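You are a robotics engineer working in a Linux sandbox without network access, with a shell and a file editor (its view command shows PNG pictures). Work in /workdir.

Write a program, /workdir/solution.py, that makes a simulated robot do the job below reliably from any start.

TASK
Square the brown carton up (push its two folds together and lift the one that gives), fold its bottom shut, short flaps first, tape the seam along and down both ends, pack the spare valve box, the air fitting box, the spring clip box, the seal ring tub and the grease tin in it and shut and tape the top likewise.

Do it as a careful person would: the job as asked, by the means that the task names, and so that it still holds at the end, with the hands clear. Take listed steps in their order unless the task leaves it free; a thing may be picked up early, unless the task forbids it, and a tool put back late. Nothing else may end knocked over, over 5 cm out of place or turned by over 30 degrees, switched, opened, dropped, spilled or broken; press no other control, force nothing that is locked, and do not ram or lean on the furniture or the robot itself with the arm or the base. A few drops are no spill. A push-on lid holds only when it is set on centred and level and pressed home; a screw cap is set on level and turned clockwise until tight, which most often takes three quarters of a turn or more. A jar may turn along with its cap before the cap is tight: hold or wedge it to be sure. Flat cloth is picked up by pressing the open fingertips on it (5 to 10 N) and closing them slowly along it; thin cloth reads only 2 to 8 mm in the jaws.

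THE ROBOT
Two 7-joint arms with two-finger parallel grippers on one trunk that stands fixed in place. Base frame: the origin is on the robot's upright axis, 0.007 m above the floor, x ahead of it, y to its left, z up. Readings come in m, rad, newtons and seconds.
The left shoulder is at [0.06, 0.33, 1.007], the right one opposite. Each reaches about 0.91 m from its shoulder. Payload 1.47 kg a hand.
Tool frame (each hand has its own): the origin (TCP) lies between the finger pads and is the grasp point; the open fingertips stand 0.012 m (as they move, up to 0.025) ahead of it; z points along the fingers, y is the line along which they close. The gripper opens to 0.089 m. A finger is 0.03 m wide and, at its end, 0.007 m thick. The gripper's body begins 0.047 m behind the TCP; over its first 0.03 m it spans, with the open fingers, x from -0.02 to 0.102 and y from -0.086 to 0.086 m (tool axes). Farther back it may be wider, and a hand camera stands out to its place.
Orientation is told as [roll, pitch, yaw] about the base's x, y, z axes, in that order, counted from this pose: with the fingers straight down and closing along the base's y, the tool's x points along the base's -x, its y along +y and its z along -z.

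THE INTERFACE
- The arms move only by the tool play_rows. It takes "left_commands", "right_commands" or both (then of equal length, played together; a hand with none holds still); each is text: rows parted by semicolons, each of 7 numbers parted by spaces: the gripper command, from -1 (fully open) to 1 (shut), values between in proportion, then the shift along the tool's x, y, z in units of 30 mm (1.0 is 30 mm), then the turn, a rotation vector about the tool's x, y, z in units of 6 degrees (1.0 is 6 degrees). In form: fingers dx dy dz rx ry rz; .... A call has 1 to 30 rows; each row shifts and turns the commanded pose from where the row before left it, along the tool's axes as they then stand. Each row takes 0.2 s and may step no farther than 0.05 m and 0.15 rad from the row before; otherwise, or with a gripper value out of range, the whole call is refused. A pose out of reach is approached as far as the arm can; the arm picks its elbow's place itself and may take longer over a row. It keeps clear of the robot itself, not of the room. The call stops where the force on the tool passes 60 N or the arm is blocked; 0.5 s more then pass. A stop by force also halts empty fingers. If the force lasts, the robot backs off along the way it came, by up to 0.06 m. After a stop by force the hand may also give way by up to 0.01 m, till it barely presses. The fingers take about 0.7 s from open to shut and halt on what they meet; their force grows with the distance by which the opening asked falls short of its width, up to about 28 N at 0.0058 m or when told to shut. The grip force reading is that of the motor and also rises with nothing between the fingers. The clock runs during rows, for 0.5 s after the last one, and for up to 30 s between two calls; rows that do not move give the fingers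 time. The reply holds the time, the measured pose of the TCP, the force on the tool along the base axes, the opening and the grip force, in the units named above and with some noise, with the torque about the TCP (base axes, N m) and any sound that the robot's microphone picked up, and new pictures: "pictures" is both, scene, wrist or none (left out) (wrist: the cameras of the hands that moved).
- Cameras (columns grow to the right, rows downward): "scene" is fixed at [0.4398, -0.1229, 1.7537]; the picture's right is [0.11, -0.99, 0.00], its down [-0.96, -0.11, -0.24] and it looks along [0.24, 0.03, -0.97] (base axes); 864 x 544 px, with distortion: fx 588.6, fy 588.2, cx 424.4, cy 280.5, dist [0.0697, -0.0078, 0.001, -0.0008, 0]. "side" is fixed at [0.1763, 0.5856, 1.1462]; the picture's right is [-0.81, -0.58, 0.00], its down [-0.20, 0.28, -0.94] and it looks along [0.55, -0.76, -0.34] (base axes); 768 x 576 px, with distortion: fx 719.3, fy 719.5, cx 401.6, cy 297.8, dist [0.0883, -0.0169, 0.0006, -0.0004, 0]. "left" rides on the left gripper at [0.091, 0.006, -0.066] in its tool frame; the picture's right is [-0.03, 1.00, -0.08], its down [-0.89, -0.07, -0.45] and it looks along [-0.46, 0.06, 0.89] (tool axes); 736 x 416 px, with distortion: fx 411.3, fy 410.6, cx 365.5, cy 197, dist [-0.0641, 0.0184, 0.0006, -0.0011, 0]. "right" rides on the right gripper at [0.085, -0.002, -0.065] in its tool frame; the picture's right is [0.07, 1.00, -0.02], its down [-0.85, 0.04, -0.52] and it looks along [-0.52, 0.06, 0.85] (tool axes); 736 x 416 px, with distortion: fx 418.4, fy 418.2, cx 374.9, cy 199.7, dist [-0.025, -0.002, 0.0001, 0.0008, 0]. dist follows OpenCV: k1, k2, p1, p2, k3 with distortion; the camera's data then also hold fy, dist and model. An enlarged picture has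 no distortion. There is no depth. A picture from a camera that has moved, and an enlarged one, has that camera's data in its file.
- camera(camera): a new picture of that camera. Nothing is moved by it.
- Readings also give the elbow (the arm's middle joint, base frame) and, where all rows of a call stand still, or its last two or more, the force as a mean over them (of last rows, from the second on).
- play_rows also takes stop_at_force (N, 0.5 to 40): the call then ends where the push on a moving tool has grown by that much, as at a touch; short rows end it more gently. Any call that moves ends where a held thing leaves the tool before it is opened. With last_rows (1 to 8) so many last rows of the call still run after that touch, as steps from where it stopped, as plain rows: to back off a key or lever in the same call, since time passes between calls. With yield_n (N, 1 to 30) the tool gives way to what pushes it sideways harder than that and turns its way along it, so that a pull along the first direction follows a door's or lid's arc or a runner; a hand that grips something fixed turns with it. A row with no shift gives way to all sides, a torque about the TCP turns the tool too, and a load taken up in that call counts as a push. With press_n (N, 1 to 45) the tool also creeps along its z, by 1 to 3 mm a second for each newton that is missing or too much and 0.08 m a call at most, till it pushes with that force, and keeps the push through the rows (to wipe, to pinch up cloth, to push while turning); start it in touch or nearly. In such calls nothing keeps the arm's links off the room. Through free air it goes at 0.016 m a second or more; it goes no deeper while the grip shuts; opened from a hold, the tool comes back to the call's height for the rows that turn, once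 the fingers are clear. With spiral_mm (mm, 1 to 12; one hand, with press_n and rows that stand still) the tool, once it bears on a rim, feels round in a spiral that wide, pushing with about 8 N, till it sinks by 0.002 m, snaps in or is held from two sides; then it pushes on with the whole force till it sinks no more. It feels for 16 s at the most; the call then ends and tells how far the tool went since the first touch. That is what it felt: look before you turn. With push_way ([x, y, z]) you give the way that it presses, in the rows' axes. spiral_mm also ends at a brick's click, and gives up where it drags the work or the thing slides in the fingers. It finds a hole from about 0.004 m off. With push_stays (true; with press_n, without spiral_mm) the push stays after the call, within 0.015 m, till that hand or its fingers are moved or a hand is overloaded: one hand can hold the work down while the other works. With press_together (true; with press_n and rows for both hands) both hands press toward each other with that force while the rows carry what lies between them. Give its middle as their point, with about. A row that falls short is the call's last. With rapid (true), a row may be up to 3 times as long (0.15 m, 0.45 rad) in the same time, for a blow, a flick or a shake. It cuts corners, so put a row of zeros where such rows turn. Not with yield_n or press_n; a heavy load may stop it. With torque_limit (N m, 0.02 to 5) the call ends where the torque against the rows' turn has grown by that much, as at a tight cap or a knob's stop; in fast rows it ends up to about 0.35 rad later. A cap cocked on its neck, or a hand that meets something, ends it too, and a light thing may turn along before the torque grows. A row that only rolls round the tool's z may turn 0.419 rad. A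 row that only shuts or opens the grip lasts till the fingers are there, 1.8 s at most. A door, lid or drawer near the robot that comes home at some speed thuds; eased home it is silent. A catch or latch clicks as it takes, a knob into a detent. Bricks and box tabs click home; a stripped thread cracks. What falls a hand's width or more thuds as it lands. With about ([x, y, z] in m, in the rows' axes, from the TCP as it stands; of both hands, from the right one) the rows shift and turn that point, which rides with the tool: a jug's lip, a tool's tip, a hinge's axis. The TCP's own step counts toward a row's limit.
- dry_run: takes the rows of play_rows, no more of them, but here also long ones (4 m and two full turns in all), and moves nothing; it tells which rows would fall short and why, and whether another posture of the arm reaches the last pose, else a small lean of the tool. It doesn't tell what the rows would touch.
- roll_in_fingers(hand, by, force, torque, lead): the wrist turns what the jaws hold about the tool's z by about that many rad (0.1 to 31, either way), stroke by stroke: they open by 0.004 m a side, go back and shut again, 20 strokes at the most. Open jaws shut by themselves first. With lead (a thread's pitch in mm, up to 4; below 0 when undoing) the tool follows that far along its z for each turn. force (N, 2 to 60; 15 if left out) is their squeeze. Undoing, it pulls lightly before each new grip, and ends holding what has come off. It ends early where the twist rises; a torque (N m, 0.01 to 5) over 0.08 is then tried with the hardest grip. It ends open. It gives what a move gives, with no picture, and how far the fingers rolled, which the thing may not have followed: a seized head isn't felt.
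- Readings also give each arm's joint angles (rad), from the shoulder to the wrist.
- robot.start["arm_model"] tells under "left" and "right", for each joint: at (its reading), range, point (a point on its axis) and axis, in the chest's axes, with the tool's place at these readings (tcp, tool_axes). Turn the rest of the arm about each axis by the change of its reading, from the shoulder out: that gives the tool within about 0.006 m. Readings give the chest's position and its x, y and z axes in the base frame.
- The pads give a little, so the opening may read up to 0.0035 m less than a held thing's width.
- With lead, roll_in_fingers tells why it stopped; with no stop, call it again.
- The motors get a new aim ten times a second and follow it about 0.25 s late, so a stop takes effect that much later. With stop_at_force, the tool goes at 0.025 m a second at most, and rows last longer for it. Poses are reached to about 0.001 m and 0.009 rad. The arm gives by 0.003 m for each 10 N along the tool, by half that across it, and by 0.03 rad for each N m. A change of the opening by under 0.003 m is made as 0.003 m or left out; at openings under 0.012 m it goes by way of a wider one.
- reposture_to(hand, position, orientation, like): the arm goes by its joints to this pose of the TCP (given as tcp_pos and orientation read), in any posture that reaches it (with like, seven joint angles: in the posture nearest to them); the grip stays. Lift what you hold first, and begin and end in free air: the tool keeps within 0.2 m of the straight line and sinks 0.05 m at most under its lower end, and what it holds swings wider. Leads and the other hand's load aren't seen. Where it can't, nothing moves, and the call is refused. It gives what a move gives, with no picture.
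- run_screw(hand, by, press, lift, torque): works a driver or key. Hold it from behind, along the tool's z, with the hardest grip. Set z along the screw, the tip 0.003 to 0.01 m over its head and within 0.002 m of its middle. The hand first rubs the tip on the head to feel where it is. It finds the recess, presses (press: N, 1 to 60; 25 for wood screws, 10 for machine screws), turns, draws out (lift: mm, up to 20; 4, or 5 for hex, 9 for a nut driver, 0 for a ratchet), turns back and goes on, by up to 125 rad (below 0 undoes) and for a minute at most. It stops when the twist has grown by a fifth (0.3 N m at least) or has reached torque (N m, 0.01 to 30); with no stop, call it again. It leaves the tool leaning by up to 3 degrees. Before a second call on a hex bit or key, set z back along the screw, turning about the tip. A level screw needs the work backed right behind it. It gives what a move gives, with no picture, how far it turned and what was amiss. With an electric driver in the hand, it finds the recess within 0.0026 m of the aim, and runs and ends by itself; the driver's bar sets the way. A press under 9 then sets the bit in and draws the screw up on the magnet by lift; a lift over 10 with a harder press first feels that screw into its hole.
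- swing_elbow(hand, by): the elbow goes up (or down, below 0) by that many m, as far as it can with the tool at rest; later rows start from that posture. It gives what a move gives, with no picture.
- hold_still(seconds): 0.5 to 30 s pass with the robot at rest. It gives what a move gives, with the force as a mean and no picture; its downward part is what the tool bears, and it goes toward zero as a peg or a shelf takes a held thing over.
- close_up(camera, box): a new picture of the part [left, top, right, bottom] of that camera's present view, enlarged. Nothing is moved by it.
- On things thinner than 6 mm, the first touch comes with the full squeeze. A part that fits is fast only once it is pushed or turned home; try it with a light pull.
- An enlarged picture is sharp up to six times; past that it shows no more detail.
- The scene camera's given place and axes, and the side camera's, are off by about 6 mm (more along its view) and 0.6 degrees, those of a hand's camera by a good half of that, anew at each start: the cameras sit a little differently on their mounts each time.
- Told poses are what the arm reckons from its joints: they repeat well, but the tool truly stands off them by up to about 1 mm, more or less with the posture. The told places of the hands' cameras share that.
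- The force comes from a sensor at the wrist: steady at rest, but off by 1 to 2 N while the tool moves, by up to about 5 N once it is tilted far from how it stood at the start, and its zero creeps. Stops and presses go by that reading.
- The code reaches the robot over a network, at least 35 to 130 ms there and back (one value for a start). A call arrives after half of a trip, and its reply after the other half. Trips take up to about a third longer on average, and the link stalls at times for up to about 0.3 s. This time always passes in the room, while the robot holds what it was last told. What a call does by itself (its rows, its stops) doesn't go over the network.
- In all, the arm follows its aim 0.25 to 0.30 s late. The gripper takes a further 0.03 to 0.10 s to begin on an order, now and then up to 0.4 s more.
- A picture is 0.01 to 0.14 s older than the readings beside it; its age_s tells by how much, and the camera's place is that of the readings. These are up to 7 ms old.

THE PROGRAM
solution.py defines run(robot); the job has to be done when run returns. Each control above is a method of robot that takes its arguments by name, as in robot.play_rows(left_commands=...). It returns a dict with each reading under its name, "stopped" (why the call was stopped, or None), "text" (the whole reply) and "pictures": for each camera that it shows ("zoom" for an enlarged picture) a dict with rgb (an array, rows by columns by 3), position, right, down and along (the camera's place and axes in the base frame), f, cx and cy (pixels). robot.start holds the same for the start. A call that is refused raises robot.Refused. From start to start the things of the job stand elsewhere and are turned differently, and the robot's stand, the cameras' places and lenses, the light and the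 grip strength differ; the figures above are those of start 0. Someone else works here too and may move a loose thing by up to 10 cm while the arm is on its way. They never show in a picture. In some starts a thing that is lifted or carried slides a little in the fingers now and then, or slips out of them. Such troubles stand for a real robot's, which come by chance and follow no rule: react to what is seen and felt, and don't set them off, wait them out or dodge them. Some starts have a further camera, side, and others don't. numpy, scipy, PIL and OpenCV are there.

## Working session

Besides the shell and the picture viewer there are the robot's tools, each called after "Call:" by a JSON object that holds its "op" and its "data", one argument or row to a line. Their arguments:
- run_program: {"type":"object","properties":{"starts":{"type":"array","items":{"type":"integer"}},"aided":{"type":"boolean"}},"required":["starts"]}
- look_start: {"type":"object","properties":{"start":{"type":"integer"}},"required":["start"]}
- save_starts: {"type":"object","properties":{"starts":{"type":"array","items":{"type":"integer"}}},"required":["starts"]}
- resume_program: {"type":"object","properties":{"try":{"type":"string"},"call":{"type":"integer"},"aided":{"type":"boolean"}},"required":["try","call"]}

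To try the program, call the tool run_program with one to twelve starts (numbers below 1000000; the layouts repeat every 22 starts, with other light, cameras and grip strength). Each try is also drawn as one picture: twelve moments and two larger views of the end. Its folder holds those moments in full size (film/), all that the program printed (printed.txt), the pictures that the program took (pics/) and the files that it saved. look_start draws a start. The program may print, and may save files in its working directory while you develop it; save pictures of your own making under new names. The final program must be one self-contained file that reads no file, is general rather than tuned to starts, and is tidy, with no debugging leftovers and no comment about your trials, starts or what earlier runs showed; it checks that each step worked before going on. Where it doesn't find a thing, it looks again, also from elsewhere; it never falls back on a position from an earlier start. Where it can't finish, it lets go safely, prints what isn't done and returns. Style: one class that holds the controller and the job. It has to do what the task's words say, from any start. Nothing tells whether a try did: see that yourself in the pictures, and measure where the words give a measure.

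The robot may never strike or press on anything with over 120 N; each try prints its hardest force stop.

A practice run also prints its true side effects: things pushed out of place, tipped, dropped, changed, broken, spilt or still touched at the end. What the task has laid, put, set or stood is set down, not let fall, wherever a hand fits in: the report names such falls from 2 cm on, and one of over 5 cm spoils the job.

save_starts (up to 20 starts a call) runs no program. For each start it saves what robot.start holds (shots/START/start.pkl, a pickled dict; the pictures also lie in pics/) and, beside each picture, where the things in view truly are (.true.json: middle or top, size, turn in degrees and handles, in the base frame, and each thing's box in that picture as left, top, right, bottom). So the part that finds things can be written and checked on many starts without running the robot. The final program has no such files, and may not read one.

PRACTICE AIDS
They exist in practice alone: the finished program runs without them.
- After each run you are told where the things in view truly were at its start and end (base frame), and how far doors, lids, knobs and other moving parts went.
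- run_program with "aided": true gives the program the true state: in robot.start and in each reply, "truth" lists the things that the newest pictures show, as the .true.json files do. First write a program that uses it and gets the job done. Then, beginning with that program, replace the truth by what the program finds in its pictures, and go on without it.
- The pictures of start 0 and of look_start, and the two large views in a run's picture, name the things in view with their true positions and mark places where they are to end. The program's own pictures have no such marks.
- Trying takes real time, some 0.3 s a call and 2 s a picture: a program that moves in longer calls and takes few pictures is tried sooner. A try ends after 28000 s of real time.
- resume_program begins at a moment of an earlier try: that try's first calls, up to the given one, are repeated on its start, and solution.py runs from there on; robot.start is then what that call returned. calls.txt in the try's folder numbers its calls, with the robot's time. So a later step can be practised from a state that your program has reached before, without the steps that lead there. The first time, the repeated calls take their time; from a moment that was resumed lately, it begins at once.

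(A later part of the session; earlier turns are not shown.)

Call:
{"op": "run_program", "data": {
  "starts": [219,220,221,222,223,224,225,226,227,228,229,230]
}}

```text
start 219: the program ran to its end; ended at 908 s after 465 calls; force stops 0; side effects: none; picture: runs/074_start219/film.png
truly, at the start (base frame, m): brown carton middle [0.648, -0.149, 0.768], turned -73.0 degrees; spare valve box middle [0.603, 0.223, 0.784], turned -33.0 degrees; brown carton inside top [0.606, -0.161, 0.855], turned -73.0 degrees; air fitting box middle [0.606, 0.087, 0.782], turned -83.0 degrees; spring clip box middle [0.729, 0.058, 0.78], turned 135.0 degrees; seal ring tub middle [0.723, 0.228, 0.787], turned 143.0 degrees; grease tin middle [0.773, 0.165, 0.783], turned -178.0 degrees; brown carton left bottom flap middle [0.552, -0.141, 0.775], turned to 0.0 degrees (shut 90.0, open 0.0); brown carton front bottom flap middle [0.558, -0.176, 0.768], turned to 0.0 degrees (shut 90.0, open 0.0); brown carton left wall middle [0.638, -0.115, 0.775], turned to 2.0 degrees (shut 90.0, open 0.0)
truly, at the end (base frame, m): brown carton middle [0.666, -0.019, 0.819], turned -29.0 degrees; spare valve box middle [0.541, -0.122, 0.791], turned -29.0 degrees; brown carton inside top [0.625, -0.095, 0.774], turned -29.0 degrees; air fitting box middle [0.696, -0.099, 0.789], turned 5.0 degrees; spring clip box middle [0.638, -0.17, 0.788], turned 155.0 degrees; seal ring tub middle [0.618, -0.084, 0.791], turned 156.0 degrees; grease tin middle [0.569, -0.048, 0.791], turned 132.0 degrees
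truly, parts that move: brown carton left bottom flap turns from 90 (shut) to 0 (open) degrees: 0 at the start, 0 to 98 on the way, 89.7 at the end; brown carton front bottom flap turns from 90 (shut) to 0 (open) degrees: 0 at the start, -0.4 to 90.3 on the way, 90 at the end; brown carton left wall turns from 90 (shut) to 0 (open) degrees: 2 at the start, 2 to 103.8 on the way, 90.3 at the end; brown carton right bottom flap turns from 90 (shut) to 0 (open) degrees: -0 at the start, -0 to 96 on the way, 89.7 at the end; brown carton back bottom flap turns from 90 (shut) to 0 (open) degrees: 0 at the start, 0 to 90.3 on the way, 90 at the end; brown carton right wall turns from 90 (shut) to 0 (open) degrees: 2 at the start, 2 to 135 on the way, 90.3 at the end; brown carton back wall turns from 90 (shut) to 0 (open) degrees: 178 at the start, 45 to 178 on the way, 89.7 at the end; brown carton right top flap turns from 90 (shut) to 0 (open) degrees: -0 at the start, -0 to 96.5 on the way, 90 at the end

start 220: the program ran to its end; ended at 1044 s after 547 calls; force stops 0; side effects: none; picture: runs/074_start220/film.png
truly, at the start (base frame, m): brown carton middle [0.663, -0.14, 0.755], turned -93.0 degrees; spare valve box middle [0.867, 0.066, 0.772], turned 9.0 degrees; brown carton inside top [0.618, -0.138, 0.841], turned -93.0 degrees; air fitting box middle [0.684, 0.23, 0.77], turned -161.0 degrees; spring clip box middle [0.73, 0.094, 0.768], turned 33.0 degrees; seal ring tub middle [0.617, 0.053, 0.773], turned -44.0 degrees; grease tin middle [0.535, 0.214, 0.769], turned -116.0 degrees; brown carton front bottom flap middle [0.569, -0.135, 0.755], turned to 0.0 degrees (shut 90.0, open 0.0); brown carton back bottom flap middle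 [0.56, -0.305, 0.764], turned to 0.0 degrees (shut 90.0, open 0.0); brown carton left bottom flap middle [0.575, -0.1, 0.761], turned to 0.0 degrees (shut 90.0, open 0.0); brown carton right bottom flap middle [0.562, -0.34, 0.758], turned to -0.0 degrees (shut 90.0, open 0.0); brown carton back wall middle [0.654, -0.31, 0.764], turned to 178.0 degrees (shut 90.0, open 0.0); brown carton left wall middle [0.664, -0.105, 0.761], turned to 2.0 degrees (shut 90.0, open 0.0); brown carton right wall middle [0.652, -0.345, 0.758], turned to 2.0 degrees (shut 90.0, open 0.0); brown carton front top flap middle [0.756, -0.145, 0.755], turned to 0.0 degrees (shut 90.0, open 0.0); brown carton back top flap middle [0.747, -0.315, 0.764], turned to 0.0 degrees (shut 90.0, open 0.0)
truly, at the end (base frame, m): brown carton middle [0.663, -0.02, 0.805], turned -30.0 degrees; spare valve box middle [0.54, -0.118, 0.779], turned -30.0 degrees; brown carton inside top [0.62, -0.095, 0.761], turned -30.0 degrees; air fitting box middle [0.691, -0.099, 0.777], turned -177.0 degrees; spring clip box middle [0.631, -0.169, 0.775], turned -27.0 degrees; seal ring tub middle [0.613, -0.082, 0.777], turned 0.0 degrees; grease tin middle [0.563, -0.044, 0.776], turned -169.0 degrees
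truly, parts that move: brown carton front bottom flap turns from 90 (shut) to 0 (open) degrees: 0 at the start, -0.1 to 90.3 on the way, 90 at the end; brown carton back bottom flap turns from 90 (shut) to 0 (open) degrees: 0 at the start, 0 to 90.3 on the way, 90 at the end; brown carton left bottom flap turns from 90 (shut) to 0 (open) degrees: 0 at the start, 0 to 99 on the way, 89.7 at the end; brown carton right bottom flap turns from 90 (shut) to 0 (open) degrees: -0 at the start, -0 to 97.8 on the way, 89.7 at the end; brown carton back wall turns from 90 (shut) to 0 (open) degrees: 178 at the start, 45 to 178 on the way, 90.1 at the end; brown carton left wall turns from 90 (shut) to 0 (open) degrees: 2 at the start, 2 to 103.5 on the way, 89.9 at the end; brown carton right wall turns from 90 (shut) to 0 (open) degrees: 2 at the start, 2 to 135 on the way, 89.9 at the end; brown carton front top flap turns from 90 (shut) to 0 (open) degrees: 0 at the start, -0.9 to 90.3 on the way, 90.3 at the end

start 221: the program ran to its end; ended at 952 s after 499 calls; force stops 0; side effects: none; picture: runs/074_start221/film.png
truly, at the start (base frame, m): brown carton middle [0.677, -0.207, 0.77], turned -86.0 degrees; spare valve box middle [0.874, 0.18, 0.786], turned -32.0 degrees; brown carton inside top [0.632, -0.21, 0.857], turned -86.0 degrees; air fitting box middle [0.596, 0.119, 0.784], turned 115.0 degrees; spring clip box middle [0.73, 0.128, 0.783], turned -167.0 degrees; seal ring tub middle [0.687, 0.294, 0.789], turned 78.0 degrees; grease tin middle [0.593, 0.012, 0.785], turned 86.0 degrees; brown carton left bottom flap middle [0.585, -0.178, 0.777], turned to 0.0 degrees (shut 90.0, open 0.0); brown carton front bottom flap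 middle [0.583, -0.213, 0.77], turned to -0.0 degrees (shut 90.0, open 0.0)
truly, at the end (base frame, m): brown carton middle [0.708, 0.023, 0.821], turned -30.0 degrees; spare valve box middle [0.582, -0.078, 0.793], turned -30.0 degrees; brown carton inside top [0.665, -0.052, 0.776], turned -30.0 degrees; air fitting box middle [0.736, -0.057, 0.792], turned -176.0 degrees; spring clip box middle [0.676, -0.129, 0.79], turned 154.0 degrees; seal ring tub middle [0.659, -0.041, 0.793], turned 98.0 degrees; grease tin middle [0.607, -0.004, 0.792], turned 56.0 degrees
truly, parts that move: brown carton left bottom flap turns from 90 (shut) to 0 (open) degrees: 0 at the start, 0 to 97.6 on the way, 89.7 at the end; brown carton front bottom flap turns from 90 (shut) to 0 (open) degrees: -0 at the start, -0.7 to 90.3 on the way, 90 at the end; brown carton right bottom flap turns from 90 (shut) to 0 (open) degrees: -0 at the start, -0 to 95.7 on the way, 89.7 at the end; brown carton back bottom flap turns from 90 (shut) to 0 (open) degrees: 0 at the start, -0.2 to 90.3 on the way, 90 at the end; brown carton right wall turns from 90 (shut) to 0 (open) degrees: 2 at the start, 2 to 135 on the way, 90.5 at the end; brown carton back wall turns from 90 (shut) to 0 (open) degrees: 178 at the start, 45 to 178 on the way, 89.5 at the end; brown carton right top flap turns from 90 (shut) to 0 (open) degrees: -0 at the start, -0 to 95.9 on the way, 90 at the end; brown carton back top flap turns from 90 (shut) to 0 (open) degrees: 0 at the start, -0.4 to 90.3 on the way, 90.2 at the end

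start 222: the program ran to its end; ended at 942 s after 512 calls; force stops 0; side effects: none; picture: runs/074_start222/film.png
truly, at the start (base frame, m): brown carton middle [0.66, -0.237, 0.765], turned -94.0 degrees; spare valve box middle [0.551, 0.01, 0.783], turned -131.0 degrees; brown carton inside top [0.615, -0.234, 0.852], turned -94.0 degrees; air fitting box middle [0.663, -0.015, 0.781], turned -88.0 degrees; spring clip box middle [0.615, 0.2, 0.779], turned 6.0 degrees; seal ring tub middle [0.836, -0.066, 0.783], turned -170.0 degrees; grease tin middle [0.792, 0.031, 0.78], turned 94.0 degrees; brown carton front bottom flap middle [0.566, -0.23, 0.765], turned to -0.0 degrees (shut 90.0, open 0.0); brown carton back bottom flap middle [0.555, -0.4, 0.775], turned to 0.0 degrees (shut 90.0, open 0.0); brown carton left bottom flap middle [0.573, -0.196, 0.772], turned to 0.0 degrees (shut 90.0, open 0.0); brown carton right bottom flap middle [0.556, -0.435, 0.768], turned to -0.0 degrees (shut 90.0, open 0.0); brown carton back wall middle [0.648, -0.406, 0.775], turned to 178.0 degrees (shut 90.0, open 0.0); brown carton left wall middle [0.662, -0.202, 0.772], turned to 2.0 degrees (shut 90.0, open 0.0); brown carton right wall middle [0.646, -0.442, 0.768], turned to 2.0 degrees (shut 90.0, open 0.0); brown carton front top flap middle [0.754, -0.243, 0.765], turned to -0.0 degrees (shut 90.0, open 0.0); brown carton left top flap middle [0.752, -0.208, 0.772], turned to 0.0 degrees (shut 90.0, open 0.0)
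truly, at the end (base frame, m): brown carton middle [0.658, -0.023, 0.816], turned -29.0 degrees; spare valve box middle [0.535, -0.105, 0.79], turned 139.0 degrees; brown carton inside top [0.616, -0.099, 0.771], turned -29.0 degrees; air fitting box middle [0.69, -0.101, 0.788], turned 5.0 degrees; spring clip box middle [0.63, -0.171, 0.786], turned -25.0 degrees; seal ring tub middle [0.61, -0.086, 0.786], turned -84.0 degrees; grease tin middle [0.566, -0.042, 0.787], turned 61.0 degrees
truly, parts that move: brown carton front bottom flap turns from 90 (shut) to 0 (open) degrees: -0 at the start, -0.1 to 90.3 on the way, 90 at the end; brown carton back bottom flap turns from 90 (shut) to 0 (open) degrees: 0 at the start, 0 to 90.3 on the way, 90 at the end; brown carton left bottom flap turns from 90 (shut) to 0 (open) degrees: 0 at the start, 0 to 97.4 on the way, 89.7 at the end; brown carton right bottom flap turns from 90 (shut) to 0 (open) degrees: -0 at the start, -0 to 96.2 on the way, 89.7 at the end; brown carton back wall turns from 90 (shut) to 0 (open) degrees: 178 at the start, 45.5 to 178 on the way, 89.4 at the end; brown carton left wall turns from 90 (shut) to 0 (open) degrees: 2 at the start, 2 to 108.9 on the way, 90.6 at the end; brown carton right wall turns from 90 (shut) to 0 (open) degrees: 2 at the start, 2 to 134.5 on the way, 90.6 at the end; brown carton front top flap turns from 90 (shut) to 0 (open) degrees: -0 at the start, -0.5 to 90.3 on the way, 90.3 at the end

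start 223: the program ran to its end; ended at 901 s after 481 calls; force stops 0; side effects: none; picture: runs/074_start223/film.png
truly, at the start (base frame, m): spare valve box middle [0.744, 0.094, 0.784], turned 97.0 degrees; brown carton inside top [0.56, -0.186, 0.854], turned -80.0 degrees; air fitting box middle [0.654, 0.263, 0.782], turned 143.0 degrees; spring clip box middle [0.85, 0.013, 0.78], turned -87.0 degrees; seal ring tub middle [0.711, -0.014, 0.786], turned -29.0 degrees; grease tin middle [0.6, 0.112, 0.781], turned 72.0 degrees; brown carton back bottom flap middle [0.542, -0.362, 0.777], turned to 0.0 degrees (shut 90.0, open 0.0); brown carton right bottom flap middle [0.552, -0.396, 0.77], turned to -0.0 degrees (shut 90.0, open 0.0); brown carton back wall middle [0.634, -0.346, 0.777], turned to 178.0 degrees (shut 90.0, open 0.0); brown carton right wall middle [0.64, -0.38, 0.77], turned to 2.0 degrees (shut 90.0, open 0.0); brown carton front bottom flap middle [0.511, -0.195, 0.767], turned to 0.0 degrees (shut 90.0, open 0.0); brown carton left bottom flap middle [0.509, -0.16, 0.774], turned to 0.0 degrees (shut 90.0, open 0.0); brown carton back top flap middle [0.726, -0.329, 0.777], turned to 0.0 degrees (shut 90.0, open 0.0); brown carton left wall middle [0.597, -0.144, 0.774], turned to 2.0 degrees (shut 90.0, open 0.0); brown carton front top flap middle [0.696, -0.162, 0.767], turned to 0.0 degrees (shut 90.0, open 0.0); brown carton left top flap middle [0.686, -0.128, 0.774], turned to 0.0 degrees (shut 90.0, open 0.0)
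truly, at the end (base frame, m): brown carton middle [0.694, 0.025, 0.818], turned -30.0 degrees; spare valve box middle [0.567, -0.074, 0.791], turned 150.0 degrees; brown carton inside top [0.651, -0.05, 0.773], turned -30.0 degrees; air fitting box middle [0.72, -0.055, 0.789], turned -177.0 degrees; spring clip box middle [0.659, -0.124, 0.787], turned -27.0 degrees; seal ring tub middle [0.643, -0.039, 0.79], turned 12.0 degrees; grease tin middle [0.594, 0.002, 0.788], turned 31.0 degrees
truly, parts that move: brown carton back bottom flap turns from 90 (shut) to 0 (open) degrees: 0 at the start, 0 to 90.3 on the way, 90 at the end; brown carton right bottom flap turns from 90 (shut) to 0 (open) degrees: -0 at the start, -0 to 96.3 on the way, 89.7 at the end; brown carton back wall turns from 90 (shut) to 0 (open) degrees: 178 at the start, 45.1 to 178 on the way, 89.6 at the end; brown carton right wall turns from 90 (shut) to 0 (open) degrees: 2 at the start, 2 to 134.9 on the way, 90.4 at the end; brown carton front bottom flap turns from 90 (shut) to 0 (open) degrees: 0 at the start, -0.1 to 90.3 on the way, 90 at the end; brown carton left bottom flap turns from 90 (shut) to 0 (open) degrees: 0 at the start, 0 to 98 on the way, 89.7 at the end; brown carton back top flap turns from 90 (shut) to 0 (open) degrees: 0 at the start, 0 to 90.3 on the way, 90.2 at the end; brown carton left wall turns from 90 (shut) to 0 (open) degrees: 2 at the start, 2 to 134.9 on the way, 90.4 at the end

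start 224: the program ran to its end; ended at 894 s after 488 calls; force stops 0; side effects: none; picture: runs/074_start224/film.png
truly, at the start (base frame, m): brown carton middle [0.672, -0.179, 0.763], turned -98.0 degrees; spare valve box middle [0.539, 0.059, 0.782], turned 22.0 degrees; brown carton inside top [0.628, -0.173, 0.85], turned -98.0 degrees; air fitting box middle [0.645, 0.209, 0.78], turned 169.0 degrees; spring clip box middle [0.764, 0.231, 0.778], turned 3.0 degrees; seal ring tub middle [0.82, 0.09, 0.78], turned 109.0 degrees; grease tin middle [0.827, 0.014, 0.777], turned -101.0 degrees; brown carton back bottom flap middle [0.555, -0.334, 0.773], turned to 0.0 degrees (shut 90.0, open 0.0); brown carton right bottom flap middle [0.554, -0.37, 0.766], turned to -0.0 degrees (shut 90.0, open 0.0); brown carton back wall middle [0.648, -0.348, 0.773], turned to 178.0 degrees (shut 90.0, open 0.0); brown carton right wall middle [0.643, -0.383, 0.766], turned to 2.0 degrees (shut 90.0, open 0.0); brown carton front bottom flap middle [0.579, -0.166, 0.763], turned to 0.0 degrees (shut 90.0, open 0.0); brown carton left bottom flap middle [0.588, -0.132, 0.77], turned to 0.0 degrees (shut 90.0, open 0.0); brown carton back top flap middle [0.741, -0.361, 0.773], turned to 0.0 degrees (shut 90.0, open 0.0); brown carton left wall middle [0.677, -0.145, 0.77], turned to 2.0 degrees (shut 90.0, open 0.0); brown carton right top flap middle [0.732, -0.395, 0.766], turned to -0.0 degrees (shut 90.0, open 0.0)
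truly, at the end (base frame, m): brown carton middle [0.666, -0.018, 0.814], turned -28.0 degrees; spare valve box middle [0.544, -0.12, 0.789], turned -28.0 degrees; brown carton inside top [0.625, -0.094, 0.769], turned -28.0 degrees; air fitting box middle [0.695, -0.097, 0.787], turned -175.0 degrees; spring clip box middle [0.637, -0.166, 0.785], turned -26.0 degrees; seal ring tub middle [0.616, -0.082, 0.784], turned 145.0 degrees; grease tin middle [0.563, -0.044, 0.784], turned -118.0 degrees
truly, parts that move: brown carton back bottom flap turns from 90 (shut) to 0 (open) degrees: 0 at the start, 0 to 90.3 on the way, 90 at the end; brown carton right bottom flap turns from 90 (shut) to 0 (open) degrees: -0 at the start, -0 to 96 on the way, 89.7 at the end; brown carton back wall turns from 90 (shut) to 0 (open) degrees: 178 at the start, 45.1 to 178 on the way, 88.8 at the end; brown carton right wall turns from 90 (shut) to 0 (open) degrees: 2 at the start, 2 to 134.9 on the way, 91.2 at the end; brown carton front bottom flap turns from 90 (shut) to 0 (open) degrees: 0 at the start, -0.1 to 90.3 on the way, 90 at the end; brown carton left bottom flap turns from 90 (shut) to 0 (open) degrees: 0 at the start, 0 to 98.2 on the way, 89.7 at the end; brown carton back top flap turns from 90 (shut) to 0 (open) degrees: 0 at the start, -0.3 to 90.3 on the way, 90.2 at the end; brown carton left wall turns from 90 (shut) to 0 (open) degrees: 2 at the start, 2 to 109.4 on the way, 91.2 at the end

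start 225: the program ran to its end; ended at 364 s after 195 calls; force stops 0; side effects: sp gun is still touched; picture: runs/074_start225/film.png
truly, at the start (base frame, m): brown carton middle [0.663, -0.175, 0.756], turned -91.0 degrees; spare valve box middle [0.772, 0.034, 0.773], turned -79.0 degrees; brown carton inside top [0.619, -0.174, 0.842], turned -91.0 degrees; air fitting box middle [0.633, 0.183, 0.771], turned 152.0 degrees; spring clip box middle [0.743, 0.247, 0.769], turned 14.0 degrees; seal ring tub middle [0.865, 0.065, 0.774], turned -72.0 degrees; grease tin middle [0.669, 0.041, 0.771], turned 139.0 degrees; brown carton back bottom flap middle [0.565, -0.343, 0.765], turned to 0.0 degrees (shut 90.0, open 0.0); brown carton front bottom flap middle [0.569, -0.173, 0.756], turned to 0.0 degrees (shut 90.0, open 0.0); brown carton left bottom flap middle [0.574, -0.138, 0.762], turned to 0.0 degrees (shut 90.0, open 0.0); brown carton right bottom flap middle [0.568, -0.378, 0.759], turned to -0.0 degrees (shut 90.0, open 0.0); brown carton back wall middle [0.659, -0.345, 0.765], turned to 178.0 degrees (shut 90.0, open 0.0); brown carton left wall middle [0.664, -0.14, 0.762], turned to 2.0 degrees (shut 90.0, open 0.0); brown carton right wall middle [0.658, -0.38, 0.759], turned to 2.0 degrees (shut 90.0, open 0.0)
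truly, at the end (base frame, m): brown carton middle [0.666, -0.13, 0.89], turned -25.0 degrees; spare valve box middle [0.746, 0.335, 0.773], turned 1.0 degrees; brown carton inside top [0.702, -0.051, 0.935], turned -25.0 degrees; air fitting box middle [0.633, 0.183, 0.771], turned 152.0 degrees; spring clip box middle [0.743, 0.247, 0.769], turned 14.0 degrees; seal ring tub middle [0.774, 0.17, 0.774], turned -67.0 degrees; grease tin middle [0.657, 0.275, 0.771], turned 160.0 degrees; red tape gun middle [0.792, -0.176, 1.184], turned -17.0 degrees; brown carton front bottom flap middle [0.68, -0.099, 0.967], turned to 52.1 degrees (shut 90.0, open 0.0); brown carton right bottom flap middle [0.774, -0.084, 0.939], turned to 87.5 degrees (shut 90.0, open 0.0); brown carton back bottom flap middle [0.724, -0.003, 0.967], turned to 52.1 degrees (shut 90.0, open 0.0); brown carton right wall middle [0.813, -0.102, 0.89], turned to 89.9 degrees (shut 90.0, open 0.0); brown carton left bottom flap middle [0.631, -0.018, 0.939], turned to 87.5 degrees (shut 90.0, open 0.0); brown carton back wall middle [0.739, 0.028, 0.89], turned to 90.1 degrees (shut 90.0, open 0.0); brown carton left wall middle [0.592, 0.0, 0.89], turned to 89.9 degrees (shut 90.0, open 0.0); brown carton right top flap middle [0.813, -0.102, 0.8], turned to -0.0 degrees (shut 90.0, open 0.0)
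truly, parts that move: brown carton back bottom flap turns from 90 (shut) to 0 (open) degrees: 0 at the start, -0.1 to 90.3 on the way, 52.1 at the end; brown carton front bottom flap turns from 90 (shut) to 0 (open) degrees: 0 at the start, 0 to 90.3 on the way, 52.1 at the end; brown carton left bottom flap turns from 90 (shut) to 0 (open) degrees: 0 at the start, 0 to 98.2 on the way, 87.5 at the end; brown carton right bottom flap turns from 90 (shut) to 0 (open) degrees: -0 at the start, -0 to 96.5 on the way, 87.5 at the end; brown carton back wall turns from 90 (shut) to 0 (open) degrees: 178 at the start, 45 to 178 on the way, 90.1 at the end; brown carton left wall turns from 90 (shut) to 0 (open) degrees: 2 at the start, 2 to 103.7 on the way, 89.9 at the end; brown carton right wall turns from 90 (shut) to 0 (open) degrees: 2 at the start, 2 to 135 on the way, 89.9 at the end; brown carton right top flap turns from 90 (shut) to 0 (open) degrees: -0 at the start, -0 to -0 on the way, -0 at the end
Stopped: a pose was out of reach. Not done: tape the bottom; stand it upright; pack the items; fold the top shut; tape the top; put the tape gun back
The right hand is not clear: a pose was out of reach.

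start 226: the program ran to its end; ended at 925 s after 479 calls; force stops 0; side effects: none; picture: runs/074_start226/film.png
truly, at the start (base frame, m): brown carton middle [0.625, -0.194, 0.76], turned -90.0 degrees; spare valve box middle [0.842, 0.072, 0.777], turned 94.0 degrees; brown carton inside top [0.58, -0.194, 0.846], turned -90.0 degrees; air fitting box middle [0.707, 0.04, 0.775], turned -87.0 degrees; spring clip box middle [0.549, 0.004, 0.773], turned -69.0 degrees; seal ring tub middle [0.748, 0.195, 0.777], turned -81.0 degrees; grease tin middle [0.588, 0.253, 0.774], turned -77.0 degrees; brown carton back bottom flap middle [0.532, -0.365, 0.769], turned to 0.0 degrees (shut 90.0, open 0.0); brown carton back wall middle [0.626, -0.364, 0.769], turned to 178.0 degrees (shut 90.0, open 0.0); brown carton right bottom flap middle [0.536, -0.4, 0.763], turned to -0.0 degrees (shut 90.0, open 0.0); brown carton back top flap middle [0.72, -0.363, 0.769], turned to 0.0 degrees (shut 90.0, open 0.0); brown carton front bottom flap middle [0.531, -0.195, 0.76], turned to 0.0 degrees (shut 90.0, open 0.0); brown carton left bottom flap middle [0.535, -0.16, 0.767], turned to 0.0 degrees (shut 90.0, open 0.0); brown carton left wall middle [0.625, -0.159, 0.767], turned to 2.0 degrees (shut 90.0, open 0.0); brown carton front top flap middle [0.719, -0.193, 0.76], turned to 0.0 degrees (shut 90.0, open 0.0); brown carton left top flap middle [0.715, -0.158, 0.767], turned to 0.0 degrees (shut 90.0, open 0.0)
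truly, at the end (base frame, m): brown carton middle [0.662, -0.023, 0.81], turned -30.0 degrees; spare valve box middle [0.536, -0.121, 0.785], turned 150.0 degrees; brown carton inside top [0.619, -0.098, 0.766], turned -30.0 degrees; air fitting box middle [0.691, -0.101, 0.782], turned 4.0 degrees; spring clip box middle [0.629, -0.171, 0.78], turned -27.0 degrees; seal ring tub middle [0.61, -0.086, 0.78], turned -53.0 degrees; grease tin middle [0.561, -0.048, 0.781], turned -132.0 degrees
truly, parts that move: brown carton back bottom flap turns from 90 (shut) to 0 (open) degrees: 0 at the start, 0 to 90.3 on the way, 90 at the end; brown carton back wall turns from 90 (shut) to 0 (open) degrees: 178 at the start, 45 to 178 on the way, 89.3 at the end; brown carton right bottom flap turns from 90 (shut) to 0 (open) degrees: -0 at the start, -0 to 95.8 on the way, 89.7 at the end; brown carton back top flap turns from 90 (shut) to 0 (open) degrees: 0 at the start, -0.1 to 90.3 on the way, 90.2 at the end; brown carton front bottom flap turns from 90 (shut) to 0 (open) degrees: 0 at the start, 0 to 90.3 on the way, 90 at the end; brown carton left bottom flap turns from 90 (shut) to 0 (open) degrees: 0 at the start, 0 to 97.5 on the way, 89.7 at the end; brown carton left wall turns from 90 (shut) to 0 (open) degrees: 2 at the start, 2 to 135 on the way, 90.7 at the end; brown carton front top flap turns from 90 (shut) to 0 (open) degrees: 0 at the start, -0.4 to 90.3 on the way, 90.3 at the end

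start 227: the program ran to its end; ended at 938 s after 507 calls; force stops 0; side effects: none; picture: runs/074_start227/film.png
truly, at the start (base frame, m): brown carton middle [0.712, -0.241, 0.765], turned -97.0 degrees; spare valve box middle [0.673, -0.025, 0.782], turned -178.0 degrees; brown carton inside top [0.668, -0.236, 0.852], turned -97.0 degrees; air fitting box middle [0.713, 0.207, 0.78], turned -108.0 degrees; spring clip box middle [0.542, 0.076, 0.778], turned 14.0 degrees; seal ring tub middle [0.535, -0.073, 0.784], turned -45.0 degrees; grease tin middle [0.806, 0.129, 0.78], turned -159.0 degrees; brown carton front bottom flap middle [0.619, -0.23, 0.765], turned to 0.0 degrees (shut 90.0, open 0.0); brown carton left bottom flap middle [0.627, -0.196, 0.772], turned to 0.0 degrees (shut 90.0, open 0.0); brown carton back bottom flap middle [0.598, -0.399, 0.775], turned to 0.0 degrees (shut 90.0, open 0.0); brown carton right bottom flap middle [0.598, -0.434, 0.768], turned to -0.0 degrees (shut 90.0, open 0.0); brown carton left wall middle [0.716, -0.207, 0.772], turned to 2.0 degrees (shut 90.0, open 0.0); brown carton back wall middle [0.691, -0.41, 0.775], turned to 178.0 degrees (shut 90.0, open 0.0)
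truly, at the end (base frame, m): brown carton middle [0.661, -0.018, 0.816], turned -30.0 degrees; spare valve box middle [0.536, -0.118, 0.789], turned 150.0 degrees; brown carton inside top [0.617, -0.093, 0.771], turned -30.0 degrees; air fitting box middle [0.691, -0.099, 0.787], turned -177.0 degrees; spring clip box middle [0.629, -0.17, 0.785], turned -27.0 degrees; seal ring tub middle [0.612, -0.082, 0.787], turned 45.0 degrees; grease tin middle [0.564, -0.044, 0.787], turned 152.0 degrees
truly, parts that move: brown carton front bottom flap turns from 90 (shut) to 0 (open) degrees: 0 at the start, -0.9 to 90.3 on the way, 90 at the end; brown carton left bottom flap turns from 90 (shut) to 0 (open) degrees: 0 at the start, 0 to 98.3 on the way, 89.7 at the end; brown carton back bottom flap turns from 90 (shut) to 0 (open) degrees: 0 at the start, 0 to 90.3 on the way, 90 at the end; brown carton right bottom flap turns from 90 (shut) to 0 (open) degrees: -0 at the start, -0 to 96.4 on the way, 89.7 at the end; brown carton left wall turns from 90 (shut) to 0 (open) degrees: 2 at the start, 2 to 109.5 on the way, 90.2 at the end; brown carton back wall turns from 90 (shut) to 0 (open) degrees: 178 at the start, 45.4 to 178 on the way, 89.8 at the end; brown carton right wall turns from 90 (shut) to 0 (open) degrees: 2 at the start, 2 to 134.6 on the way, 90.2 at the end; brown carton back top flap turns from 90 (shut) to 0 (open) degrees: 0 at the start, -0.2 to 90.3 on the way, 90.2 at the end

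start 228: the program ran to its end; ended at 943 s after 504 calls; force stops 0; side effects: none; picture: runs/074_start228/film.png
truly, at the start (base frame, m): brown carton middle [0.677, -0.167, 0.768], turned -82.0 degrees; spare valve box middle [0.66, 0.074, 0.787], turned -39.0 degrees; brown carton inside top [0.633, -0.174, 0.855], turned -82.0 degrees; air fitting box middle [0.767, 0.262, 0.785], turned 75.0 degrees; spring clip box middle [0.629, 0.217, 0.783], turned 43.0 degrees; seal ring tub middle [0.82, 0.101, 0.786], turned 9.0 degrees; grease tin middle [0.565, -0.004, 0.783], turned -80.0 degrees; brown carton front bottom flap middle [0.585, -0.181, 0.768], turned to 0.0 degrees (shut 90.0, open 0.0); brown carton left bottom flap middle [0.583, -0.146, 0.775], turned to 0.0 degrees (shut 90.0, open 0.0); brown carton back bottom flap middle [0.61, -0.349, 0.778], turned to 0.0 degrees (shut 90.0, open 0.0); brown carton right bottom flap middle [0.619, -0.383, 0.771], turned to -0.0 degrees (shut 90.0, open 0.0); brown carton left wall middle [0.672, -0.132, 0.775], turned to 2.0 degrees (shut 90.0, open 0.0); brown carton back wall middle [0.702, -0.335, 0.778], turned to 178.0 degrees (shut 90.0, open 0.0); brown carton right wall middle [0.708, -0.37, 0.771], turned to 2.0 degrees (shut 90.0, open 0.0)
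truly, at the end (base frame, m): brown carton middle [0.67, -0.007, 0.819], turned -29.0 degrees; spare valve box middle [0.545, -0.106, 0.794], turned -29.0 degrees; brown carton inside top [0.627, -0.083, 0.774], turned -29.0 degrees; air fitting box middle [0.7, -0.085, 0.792], turned 4.0 degrees; spring clip box middle [0.639, -0.154, 0.79], turned -26.0 degrees; seal ring tub middle [0.622, -0.07, 0.789], turned 43.0 degrees; grease tin middle [0.571, -0.033, 0.79], turned 158.0 degrees
truly, parts that move: brown carton front bottom flap turns from 90 (shut) to 0 (open) degrees: 0 at the start, -2.3 to 90.3 on the way, 90 at the end; brown carton left bottom flap turns from 90 (shut) to 0 (open) degrees: 0 at the start, 0 to 97.8 on the way, 89.7 at the end; brown carton back bottom flap turns from 90 (shut) to 0 (open) degrees: 0 at the start, 0 to 90.3 on the way, 90 at the end; brown carton right bottom flap turns from 90 (shut) to 0 (open) degrees: -0 at the start, -0 to 96 on the way, 89.7 at the end; brown carton left wall turns from 90 (shut) to 0 (open) degrees: 2 at the start, 2 to 135 on the way, 90.7 at the end; brown carton back wall turns from 90 (shut) to 0 (open) degrees: 178 at the start, 45 to 178 on the way, 89.3 at the end; brown carton right wall turns from 90 (shut) to 0 (open) degrees: 2 at the start, 2 to 135 on the way, 90.7 at the end; brown carton right top flap turns from 90 (shut) to 0 (open) degrees: -0 at the start, -0 to 95.9 on the way, 90 at the end

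start 229: the program ran to its end; ended at 938 s after 503 calls; force stops 0; side effects: none; picture: runs/074_start229/film.png
truly, at the start (base frame, m): brown carton middle [0.674, -0.221, 0.768], turned -98.0 degrees; spare valve box middle [0.889, -0.028, 0.783], turned 75.0 degrees; brown carton inside top [0.63, -0.215, 0.854], turned -98.0 degrees; air fitting box middle [0.573, -0.027, 0.782], turned 158.0 degrees; spring clip box middle [0.624, 0.13, 0.78], turned 127.0 degrees; seal ring tub middle [0.728, 0.167, 0.787], turned 5.0 degrees; grease tin middle [0.842, 0.061, 0.781], turned 71.0 degrees; brown carton left bottom flap middle [0.59, -0.174, 0.774], turned to 0.0 degrees (shut 90.0, open 0.0); brown carton front bottom flap middle [0.581, -0.208, 0.768], turned to 0.0 degrees (shut 90.0, open 0.0); brown carton back bottom flap middle [0.558, -0.376, 0.777], turned to 0.0 degrees (shut 90.0, open 0.0); brown carton right bottom flap middle [0.557, -0.412, 0.771], turned to -0.0 degrees (shut 90.0, open 0.0); brown carton left wall middle [0.679, -0.186, 0.774], turned to 2.0 degrees (shut 90.0, open 0.0); brown carton back wall middle [0.651, -0.389, 0.777], turned to 178.0 degrees (shut 90.0, open 0.0)
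truly, at the end (base frame, m): brown carton middle [0.69, 0.012, 0.818], turned -28.0 degrees; spare valve box middle [0.567, -0.093, 0.791], turned 152.0 degrees; brown carton inside top [0.65, -0.065, 0.774], turned -28.0 degrees; air fitting box middle [0.72, -0.069, 0.789], turned -175.0 degrees; spring clip box middle [0.661, -0.141, 0.787], turned 155.0 degrees; seal ring tub middle [0.642, -0.054, 0.791], turned 37.0 degrees; grease tin middle [0.59, -0.017, 0.788], turned 28.0 degrees
truly, parts that move: brown carton left bottom flap turns from 90 (shut) to 0 (open) degrees: 0 at the start, 0 to 99.5 on the way, 89.7 at the end; brown carton front bottom flap turns from 90 (shut) to 0 (open) degrees: 0 at the start, -0.9 to 90.3 on the way, 90 at the end; brown carton back bottom flap turns from 90 (shut) to 0 (open) degrees: 0 at the start, 0 to 90.3 on the way, 90 at the end; brown carton right bottom flap turns from 90 (shut) to 0 (open) degrees: -0 at the start, -0.1 to 97.5 on the way, 89.7 at the end; brown carton left wall turns from 90 (shut) to 0 (open) degrees: 2 at the start, 2 to 103.5 on the way, 90 at the end; brown carton back wall turns from 90 (shut) to 0 (open) degrees: 178 at the start, 45 to 178 on the way, 90 at the end; brown carton right wall turns from 90 (shut) to 0 (open) degrees: 2 at the start, 2 to 135 on the way, 90 at the end; brown carton right top flap turns from 90 (shut) to 0 (open) degrees: -0 at the start, -0 to 98.1 on the way, 90 at the end

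start 230: the program ran to its end; ended at 943 s after 507 calls; force stops 0; side effects: none; picture: runs/074_start230/film.png
truly, at the start (base frame, m): brown carton middle [0.678, -0.21, 0.764], turned -88.0 degrees; spare valve box middle [0.81, 0.168, 0.783], turned 152.0 degrees; brown carton inside top [0.633, -0.211, 0.851], turned -88.0 degrees; air fitting box middle [0.624, 0.164, 0.781], turned 35.0 degrees; spring clip box middle [0.648, -0.023, 0.779], turned 57.0 degrees; seal ring tub middle [0.779, 0.014, 0.783], turned 77.0 degrees; grease tin middle [0.701, 0.076, 0.778], turned 1.0 degrees; brown carton back bottom flap middle [0.59, -0.383, 0.774], turned to 0.0 degrees (shut 90.0, open 0.0); brown carton front bottom flap middle [0.584, -0.213, 0.764], turned to 0.0 degrees (shut 90.0, open 0.0); brown carton left bottom flap middle [0.587, -0.178, 0.771], turned to 0.0 degrees (shut 90.0, open 0.0); brown carton right bottom flap middle [0.595, -0.418, 0.767], turned to -0.0 degrees (shut 90.0, open 0.0); brown carton back wall middle [0.684, -0.379, 0.774], turned to 178.0 degrees (shut 90.0, open 0.0); brown carton left wall middle [0.676, -0.175, 0.771], turned to 2.0 degrees (shut 90.0, open 0.0); brown carton right wall middle [0.685, -0.415, 0.767], turned to 2.0 degrees (shut 90.0, open 0.0); brown carton back top flap middle [0.778, -0.376, 0.774], turned to 0.0 degrees (shut 90.0, open 0.0); brown carton front top flap middle [0.772, -0.206, 0.764], turned to 0.0 degrees (shut 90.0, open 0.0)
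truly, at the end (base frame, m): brown carton middle [0.693, 0.024, 0.815], turned -29.0 degrees; spare valve box middle [0.571, -0.077, 0.79], turned 151.0 degrees; brown carton inside top [0.651, -0.052, 0.77], turned -29.0 degrees; air fitting box middle [0.725, -0.056, 0.788], turned 4.0 degrees; spring clip box middle [0.664, -0.125, 0.786], turned -26.0 degrees; seal ring tub middle [0.646, -0.041, 0.787], turned 119.0 degrees; grease tin middle [0.594, -0.004, 0.785], turned -40.0 degrees
truly, parts that move: brown carton back bottom flap turns from 90 (shut) to 0 (open) degrees: 0 at the start, 0 to 90.3 on the way, 90 at the end; brown carton front bottom flap turns from 90 (shut) to 0 (open) degrees: 0 at the start, -0.1 to 90.3 on the way, 90 at the end; brown carton left bottom flap turns from 90 (shut) to 0 (open) degrees: 0 at the start, 0 to 98.1 on the way, 89.7 at the end; brown carton right bottom flap turns from 90 (shut) to 0 (open) degrees: -0 at the start, -0 to 96.4 on the way, 89.7 at the end; brown carton back wall turns from 90 (shut) to 0 (open) degrees: 178 at the start, 45 to 178 on the way, 90.1 at the end; brown carton left wall turns from 90 (shut) to 0 (open) degrees: 2 at the start, 2 to 109.2 on the way, 89.9 at the end; brown carton right wall turns from 90 (shut) to 0 (open) degrees: 2 at the start, 2 to 135 on the way, 89.9 at the end; brown carton back top flap turns from 90 (shut) to 0 (open) degrees: 0 at the start, 0 to 90.3 on the way, 90.2 at the end
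```

```bash
cd /workdir && cp -r src v/src_074; cp solution.py v/final_074.py; ls runs/074_start225 runs/074_start225/pics | head -30; tail -18 runs/074_start225/calls.txt | cut -c1-420
```

```text
runs/074_start225:
calls.txt
film
film.png
pics
printed.txt
solution.py

runs/074_start225/pics:
000_left.json
000_left.png
000_right.json
000_right.png
000_scene.json
000_scene.png
000_side.json
000_side.png
005_right.json
005_right.png
007_right.json
007_right.png
010_right.json
010_right.png
012_right.json
012_right.png
014_right.json
014_right.png
017_right.json
017_right.png
019_right.json
177 338.6 s play_rows
178 338.6 s camera
179 341.0 s play_rows
180 343.5 s play_rows
181 345.8 s reposture_to
182 347.4 s reposture_to
183 348.9 s reposture_to
184 349.0 s camera
185 350.2 s play_rows
186 352.1 s play_rows
187 354.1 s play_rows
188 355.1 s play_rows
189 356.0 s play_rows
190 357.1 s play_rows
191 358.0 s play_rows
192 359.6 s play_rows
193 361.3 s play_rows
194 363.6 s reposture_to
```

```bash
cd /workdir && sed -n '/def inverse/,$p' src/b_ctl.py
```

```text
    def inverse(self, hand, pose, like=None):
        """Joint angles for a pose, near a posture; by default the one with the elbow up."""
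        if like is None:
            side = 1 if hand == "left" else -1
            bearing = self.bearing(hand, pose[0])
            roll = wrap(heading_of(pose[1][:, 0]) - bearing)
            like = [-side * np.radians(bearing), 0.4, 0, 1.5, 0, 1.0, side * np.radians(roll)]
        joints = np.array(like, float)
        low, high = self.arms[hand]["range"]
        for _ in range(200):
            (tcp, rotation), jacobian = self.forward(hand, joints)
            error = np.append(pose[0] - tcp, 0.3 * Rotation.from_matrix(pose[1] @ rotation.T).as_rotvec())
            size = np.linalg.norm(error)
            if size < 3e-4:
                return joints
            step = jacobian.T @ np.linalg.solve(jacobian @ jacobian.T + (1e-5 + 0.02 * size) * np.eye(6), error)
            joints = np.clip(joints + step * min(1, 0.4 / np.abs(step).max()), low + 0.02, high - 0.02)
        raise RuntimeError(f"the {hand} arm does not reach {np.round(pose[0], 3)}")

    def bearing(self, hand, point):
        return heading_of(point - self.arms[hand]["points"][0])

    def overreach(self, hand, pose):
        """By how much the wrist is too far from the shoulder in a pose."""
        along = pose[1][:, 2]
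        wrist = pose[0] - 0.247 * along - self.arms[hand]["points"][0]
        return max(np.linalg.norm(wrist - 0.076 * unit(wrist - along * (wrist @ along))) - 0.632, 0)

    def within_reach(self, hand, pose):
        return self.overreach(hand, pose) == 0

    # ---------------------------------------------------------------------------------------------------- motion

    def call(self, control, **arguments):
        """Uses one of the robot's controls, takes in its reply, and checks that nothing held is lost."""
        reply = getattr(self.robot, control)(**arguments)
        if "left_tcp_pos" in reply:
            self.now = reply
        if reply.get("stopped") or "out of reach" in reply["text"]:
            self.aim = {hand: self.pose(hand) for hand in HANDS}
        for line in reply["text"].splitlines():
            if line.startswith("heard:"):
                self.sounds += [sound.strip() for sound in line[6:].split(",")]
        for hand in HANDS:
            if self.holding[hand] and not self.has_hold(hand):
                self.holding[hand] = False
                self.aim[hand] = self.pose(hand)
                raise RuntimeError(f"what the {hand} hand held has slipped out")
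        return reply

    def pose(self, hand):
        rotation = Rotation.from_euler("xyz", self.now[hand + "_orientation"]).as_matrix() @ DOWN
        return np.array(self.now[hand + "_tcp_pos"]), rotation

    def force(self, hand):
        return np.array(self.now[hand + "_wrist_force"])

    def has_hold(self, hand):
        return self.now[hand + "_opening"] > 0.004 and self.now[hand + "_finger_force"] > 1.5

    def move(self, speed=0.2, spin=40, **ways):
        """Takes the hands named (left=, right=) through a pose or a list of poses, in step.

        With stop_at_force, it returns whether a touch ended the move.
        """
        options = {key: ways.pop(key) for key in list(ways) if key not in HANDS}
        ways = {hand: [way] if isinstance(way, tuple) else way for hand, way in ways.items()}
        steps, last = [], {hand: self.aim[hand] for hand in ways}
        for poses in zip(*ways.values()):
            goal = dict(zip(ways, poses))
            shifts = {hand: goal[hand][0] - last[hand][0] for hand in ways}
            turns = {hand: Rotation.from_matrix(last[hand][1].T @ goal[hand][1]).as_rotvec() for hand in ways}
            seconds = max(max(np.linalg.norm(shifts[hand]) / speed, np.degrees(np.linalg.norm(turns[hand])) / spin)
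                          for hand in ways)
            for part in np.linspace(0, 1, int(seconds / 0.2) + 2)[1:]:
                steps.append({hand: (last[hand][0] + part * shifts[hand],
                                     last[hand][1] @ Rotation.from_rotvec(part * turns[hand]).as_matrix())
                              for hand in ways})
            last = goal
        for first in range(0, len(steps), 30):
            chunk = steps[first:first + 30]
            commands = {hand + "_commands": ";".join(self.row(hand, step[hand]) for step in chunk) for hand in ways}
            reply = self.call("play_rows", **commands, **options)
            if "out of reach" in reply["text"]:
                raise RuntimeError("a pose was out of reach")
            if not reply["stopped"]:
                continue
            if "left the tool" not in reply["stopped"]:
                if "stop_at_force" in options:
                    return True
                raise RuntimeError("a move was stopped: " + reply["stopped"])
            done = np.argmin([sum(np.linalg.norm(step[hand][0] - self.aim[hand][0])
                                  + 0.1 * np.linalg.norm(step[hand][1] - self.aim[hand][1]) for hand in ways)
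                              for step in chunk])
            rest = {hand: [step[hand] for step in steps[first + done:]] for hand in ways}
            return self.move(speed, spin, **rest, **options)
        return False

    def row(self, hand, pose):
        """The row that takes a hand on from its aim to a pose, which becomes its aim."""
        position, rotation = self.aim[hand]
        self.aim[hand] = pose
        numbers = [np.clip(1 - 2 * self.opening[hand] / OPEN, -1, 1), *(rotation.T @ (pose[0] - position) / 0.03),
                   *(Rotation.from_matrix(rotation.T @ pose[1]).as_rotvec(degrees=True) / 6)]
        return " ".join(f"{number:.5f}" for number in numbers)

    def move_pairs(self, pairs, **options):
        return self.move(left=[pair[0] for pair in pairs], right=[pair[1] for pair in pairs], **options)

    def shift(self, hand, *steps, **options):
        """Moves a hand by one vector after another."""
        return self.move(**{hand: [shifted(self.aim[hand], by) for by in np.cumsum(steps, axis=0)]}, **options)

    def fingers(self, hand, opening):
        self.opening[hand] = opening
        self.move(**{hand: self.aim[hand]})

    def travel(self, hand, pose, like=None):
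        """Takes an arm through free air to a pose, in a chosen posture."""
        if all(np.allclose(new, old, atol=0.01) for new, old in zip(pose, self.aim[hand])):
            return
        goal = self.inverse(hand, pose, like)
        for parts in (1, 3, 8):
            start = np.array(self.now[hand + "_joint angles"])
            try:
                for part in range(1, parts + 1):
                    joints = start + (goal - start) * part / parts
                    self.reposture(hand, pose if part == parts else self.forward(hand, joints)[0], joints)
                return
            except self.robot.Refused:
                continue
        raise RuntimeError(f"the {hand} arm found no way to {np.round(pose[0], 3)}")

    def reposture(self, hand, pose, joints):
        for _ in range(3):
            reply = self.call("reposture_to", hand=hand, position=pose[0].tolist(), like=joints.tolist(),
                              orientation=Rotation.from_matrix(pose[1] @ DOWN).as_euler("xyz").tolist())
            self.aim[hand] = self.pose(hand)
            if not reply["stopped"]:
                return
            if "left the tool" not in reply["stopped"]:
                break
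        raise RuntimeError("a move was stopped: " + reply["stopped"])

    def rest(self, hand):
        self.travel(hand, resting(hand))

    def hooking(self, hand, top, to_edge, way, *obstacles):
        """The pose from which to drag a thing by a vector: behind its edge or, if that is too far off, on its top."""
        poses = []
        for behind, twist, pitch in itertools.product((True, False), (0, 25, 50, 75), (20, 35, 45, 52, 58)):
            heading = self.bearing(hand, top) + twist
            offset = to_edge + 0.009 + 0.016 * abs(sin(heading - heading_of(way)))
            pose = touching(top - (offset * unit(way) + 0.007 * Z if behind else 0.01 * Z), Z, tool(heading, pitch))
            points = np.vstack([hand_points(shifted(pose, part * way), 0.02) for part in (0, 0.5, 1)])
            if all(distance_to(thing, points).min() > 0.01 for thing in obstacles):
                poses.append(pose)
        if not poses:
            raise RuntimeError("a thing lies where the fingers cannot get at it")
        return min(poses, key=lambda pose: self.overreach(hand, pose))

    def drag(self, hand, pose, way, opening=0.02, press=20):
        """Lowers the fingers to a pose and slides a thing by a vector; if they land on it, they press on it."""
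        self.fingers(hand, opening)
        self.travel(hand, shifted(pose, 0.09 * Z))
        self.move(**{hand: shifted(pose, 0.06 * Z)}, speed=0.05)
        if self.move(**{hand: pose}, stop_at_force=3):
            if self.pose(hand)[0][2] - pose[0][2] > 0.028:
                raise RuntimeError("something is in the fingers' way")
            self.shift(hand, -press / STIFFNESS * Z, speed=0.04)
        self.shift(hand, way + 0.009 * unit(way), speed=0.07)
        self.shift(hand, 0.1 * Z)
```

```bash
cd /workdir && grep -n "^    def \|# -----" src/d_job.py | sed -n '28,80p'
```

```text
287:    def square_up(self):
298:    def at_folds(self, angle, force, across=(0, 0)):
307:    def room_by_gun(self, pose, opening):
315:    def plan_clasp(self):
325:    def nudge_sleeve(self):
337:    def open_sleeve(self):
367:    def set_creases(self):
394:    # ------------------------------------------------------------------------------------------ turning it about
397:    def clasp(point, heading, pitch, inward, gap):
402:    def tip_over(self, *rests):
428:    def turn_askew(self):
451:    def turn_shut(self, goal):
470:    def stand_bottom_up(self):
476:    def stand_upright(self):
486:    # ------------------------------------------------------------------------------------------ folding the flaps
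488:    def on_short_flap(self, end, angle, radius, across):
495:    def on_long_flap(self, hand, angle, inset=None, gap=0):
506:    def fold_shut(self):
516:    def fold_short_flaps(self):
549:    def fold_long_flaps(self):
562:    def shut_long_flaps(self):
570:    def close_seam(self):
580:    def hold_seam(self):
591:    # ---------------------------------------------------------------------------------------------------- taping
593:    def holding_gun(self, gun):
598:    def roller_at(self, along, height, slope, across=0):
605:    def carrying_pose(self):
608:    def take_gun(self):
631:    def remedy_for_gun(self):
644:    def grip_handle(self, pose):
654:    def leave_handle(self):
659:    def measure_gun_in_hand(self):
665:    def pull_gun(self):
677:    def drag_gun(self):
685:    def fetch_gun(self):
712:    def roll_gun_over(self):
724:    def place_for_gun(self):
737:    def put_gun_back(self):
744:    def roll_on_wall(self, end, slope, *heights):
761:    def roll_on_seam(self, height, *stops):
774:    def roll(self, *way):
777:    def lay_strip(self):
815:    def tape_seam(self):
830:    def tidy_gun(self):
839:    # --------------------------------------------------------------------------------------------------- packing
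841:    def pack(self):
850:    def pack_item(self, name):
864:    def backing_pose(self):
869:    def backs_carton(self):
872:    def back_up_carton(self):
881:    def leave_carton(self):
885:    def put_in(self, name):
907:    def sweep(self, item, along, pitch):
```

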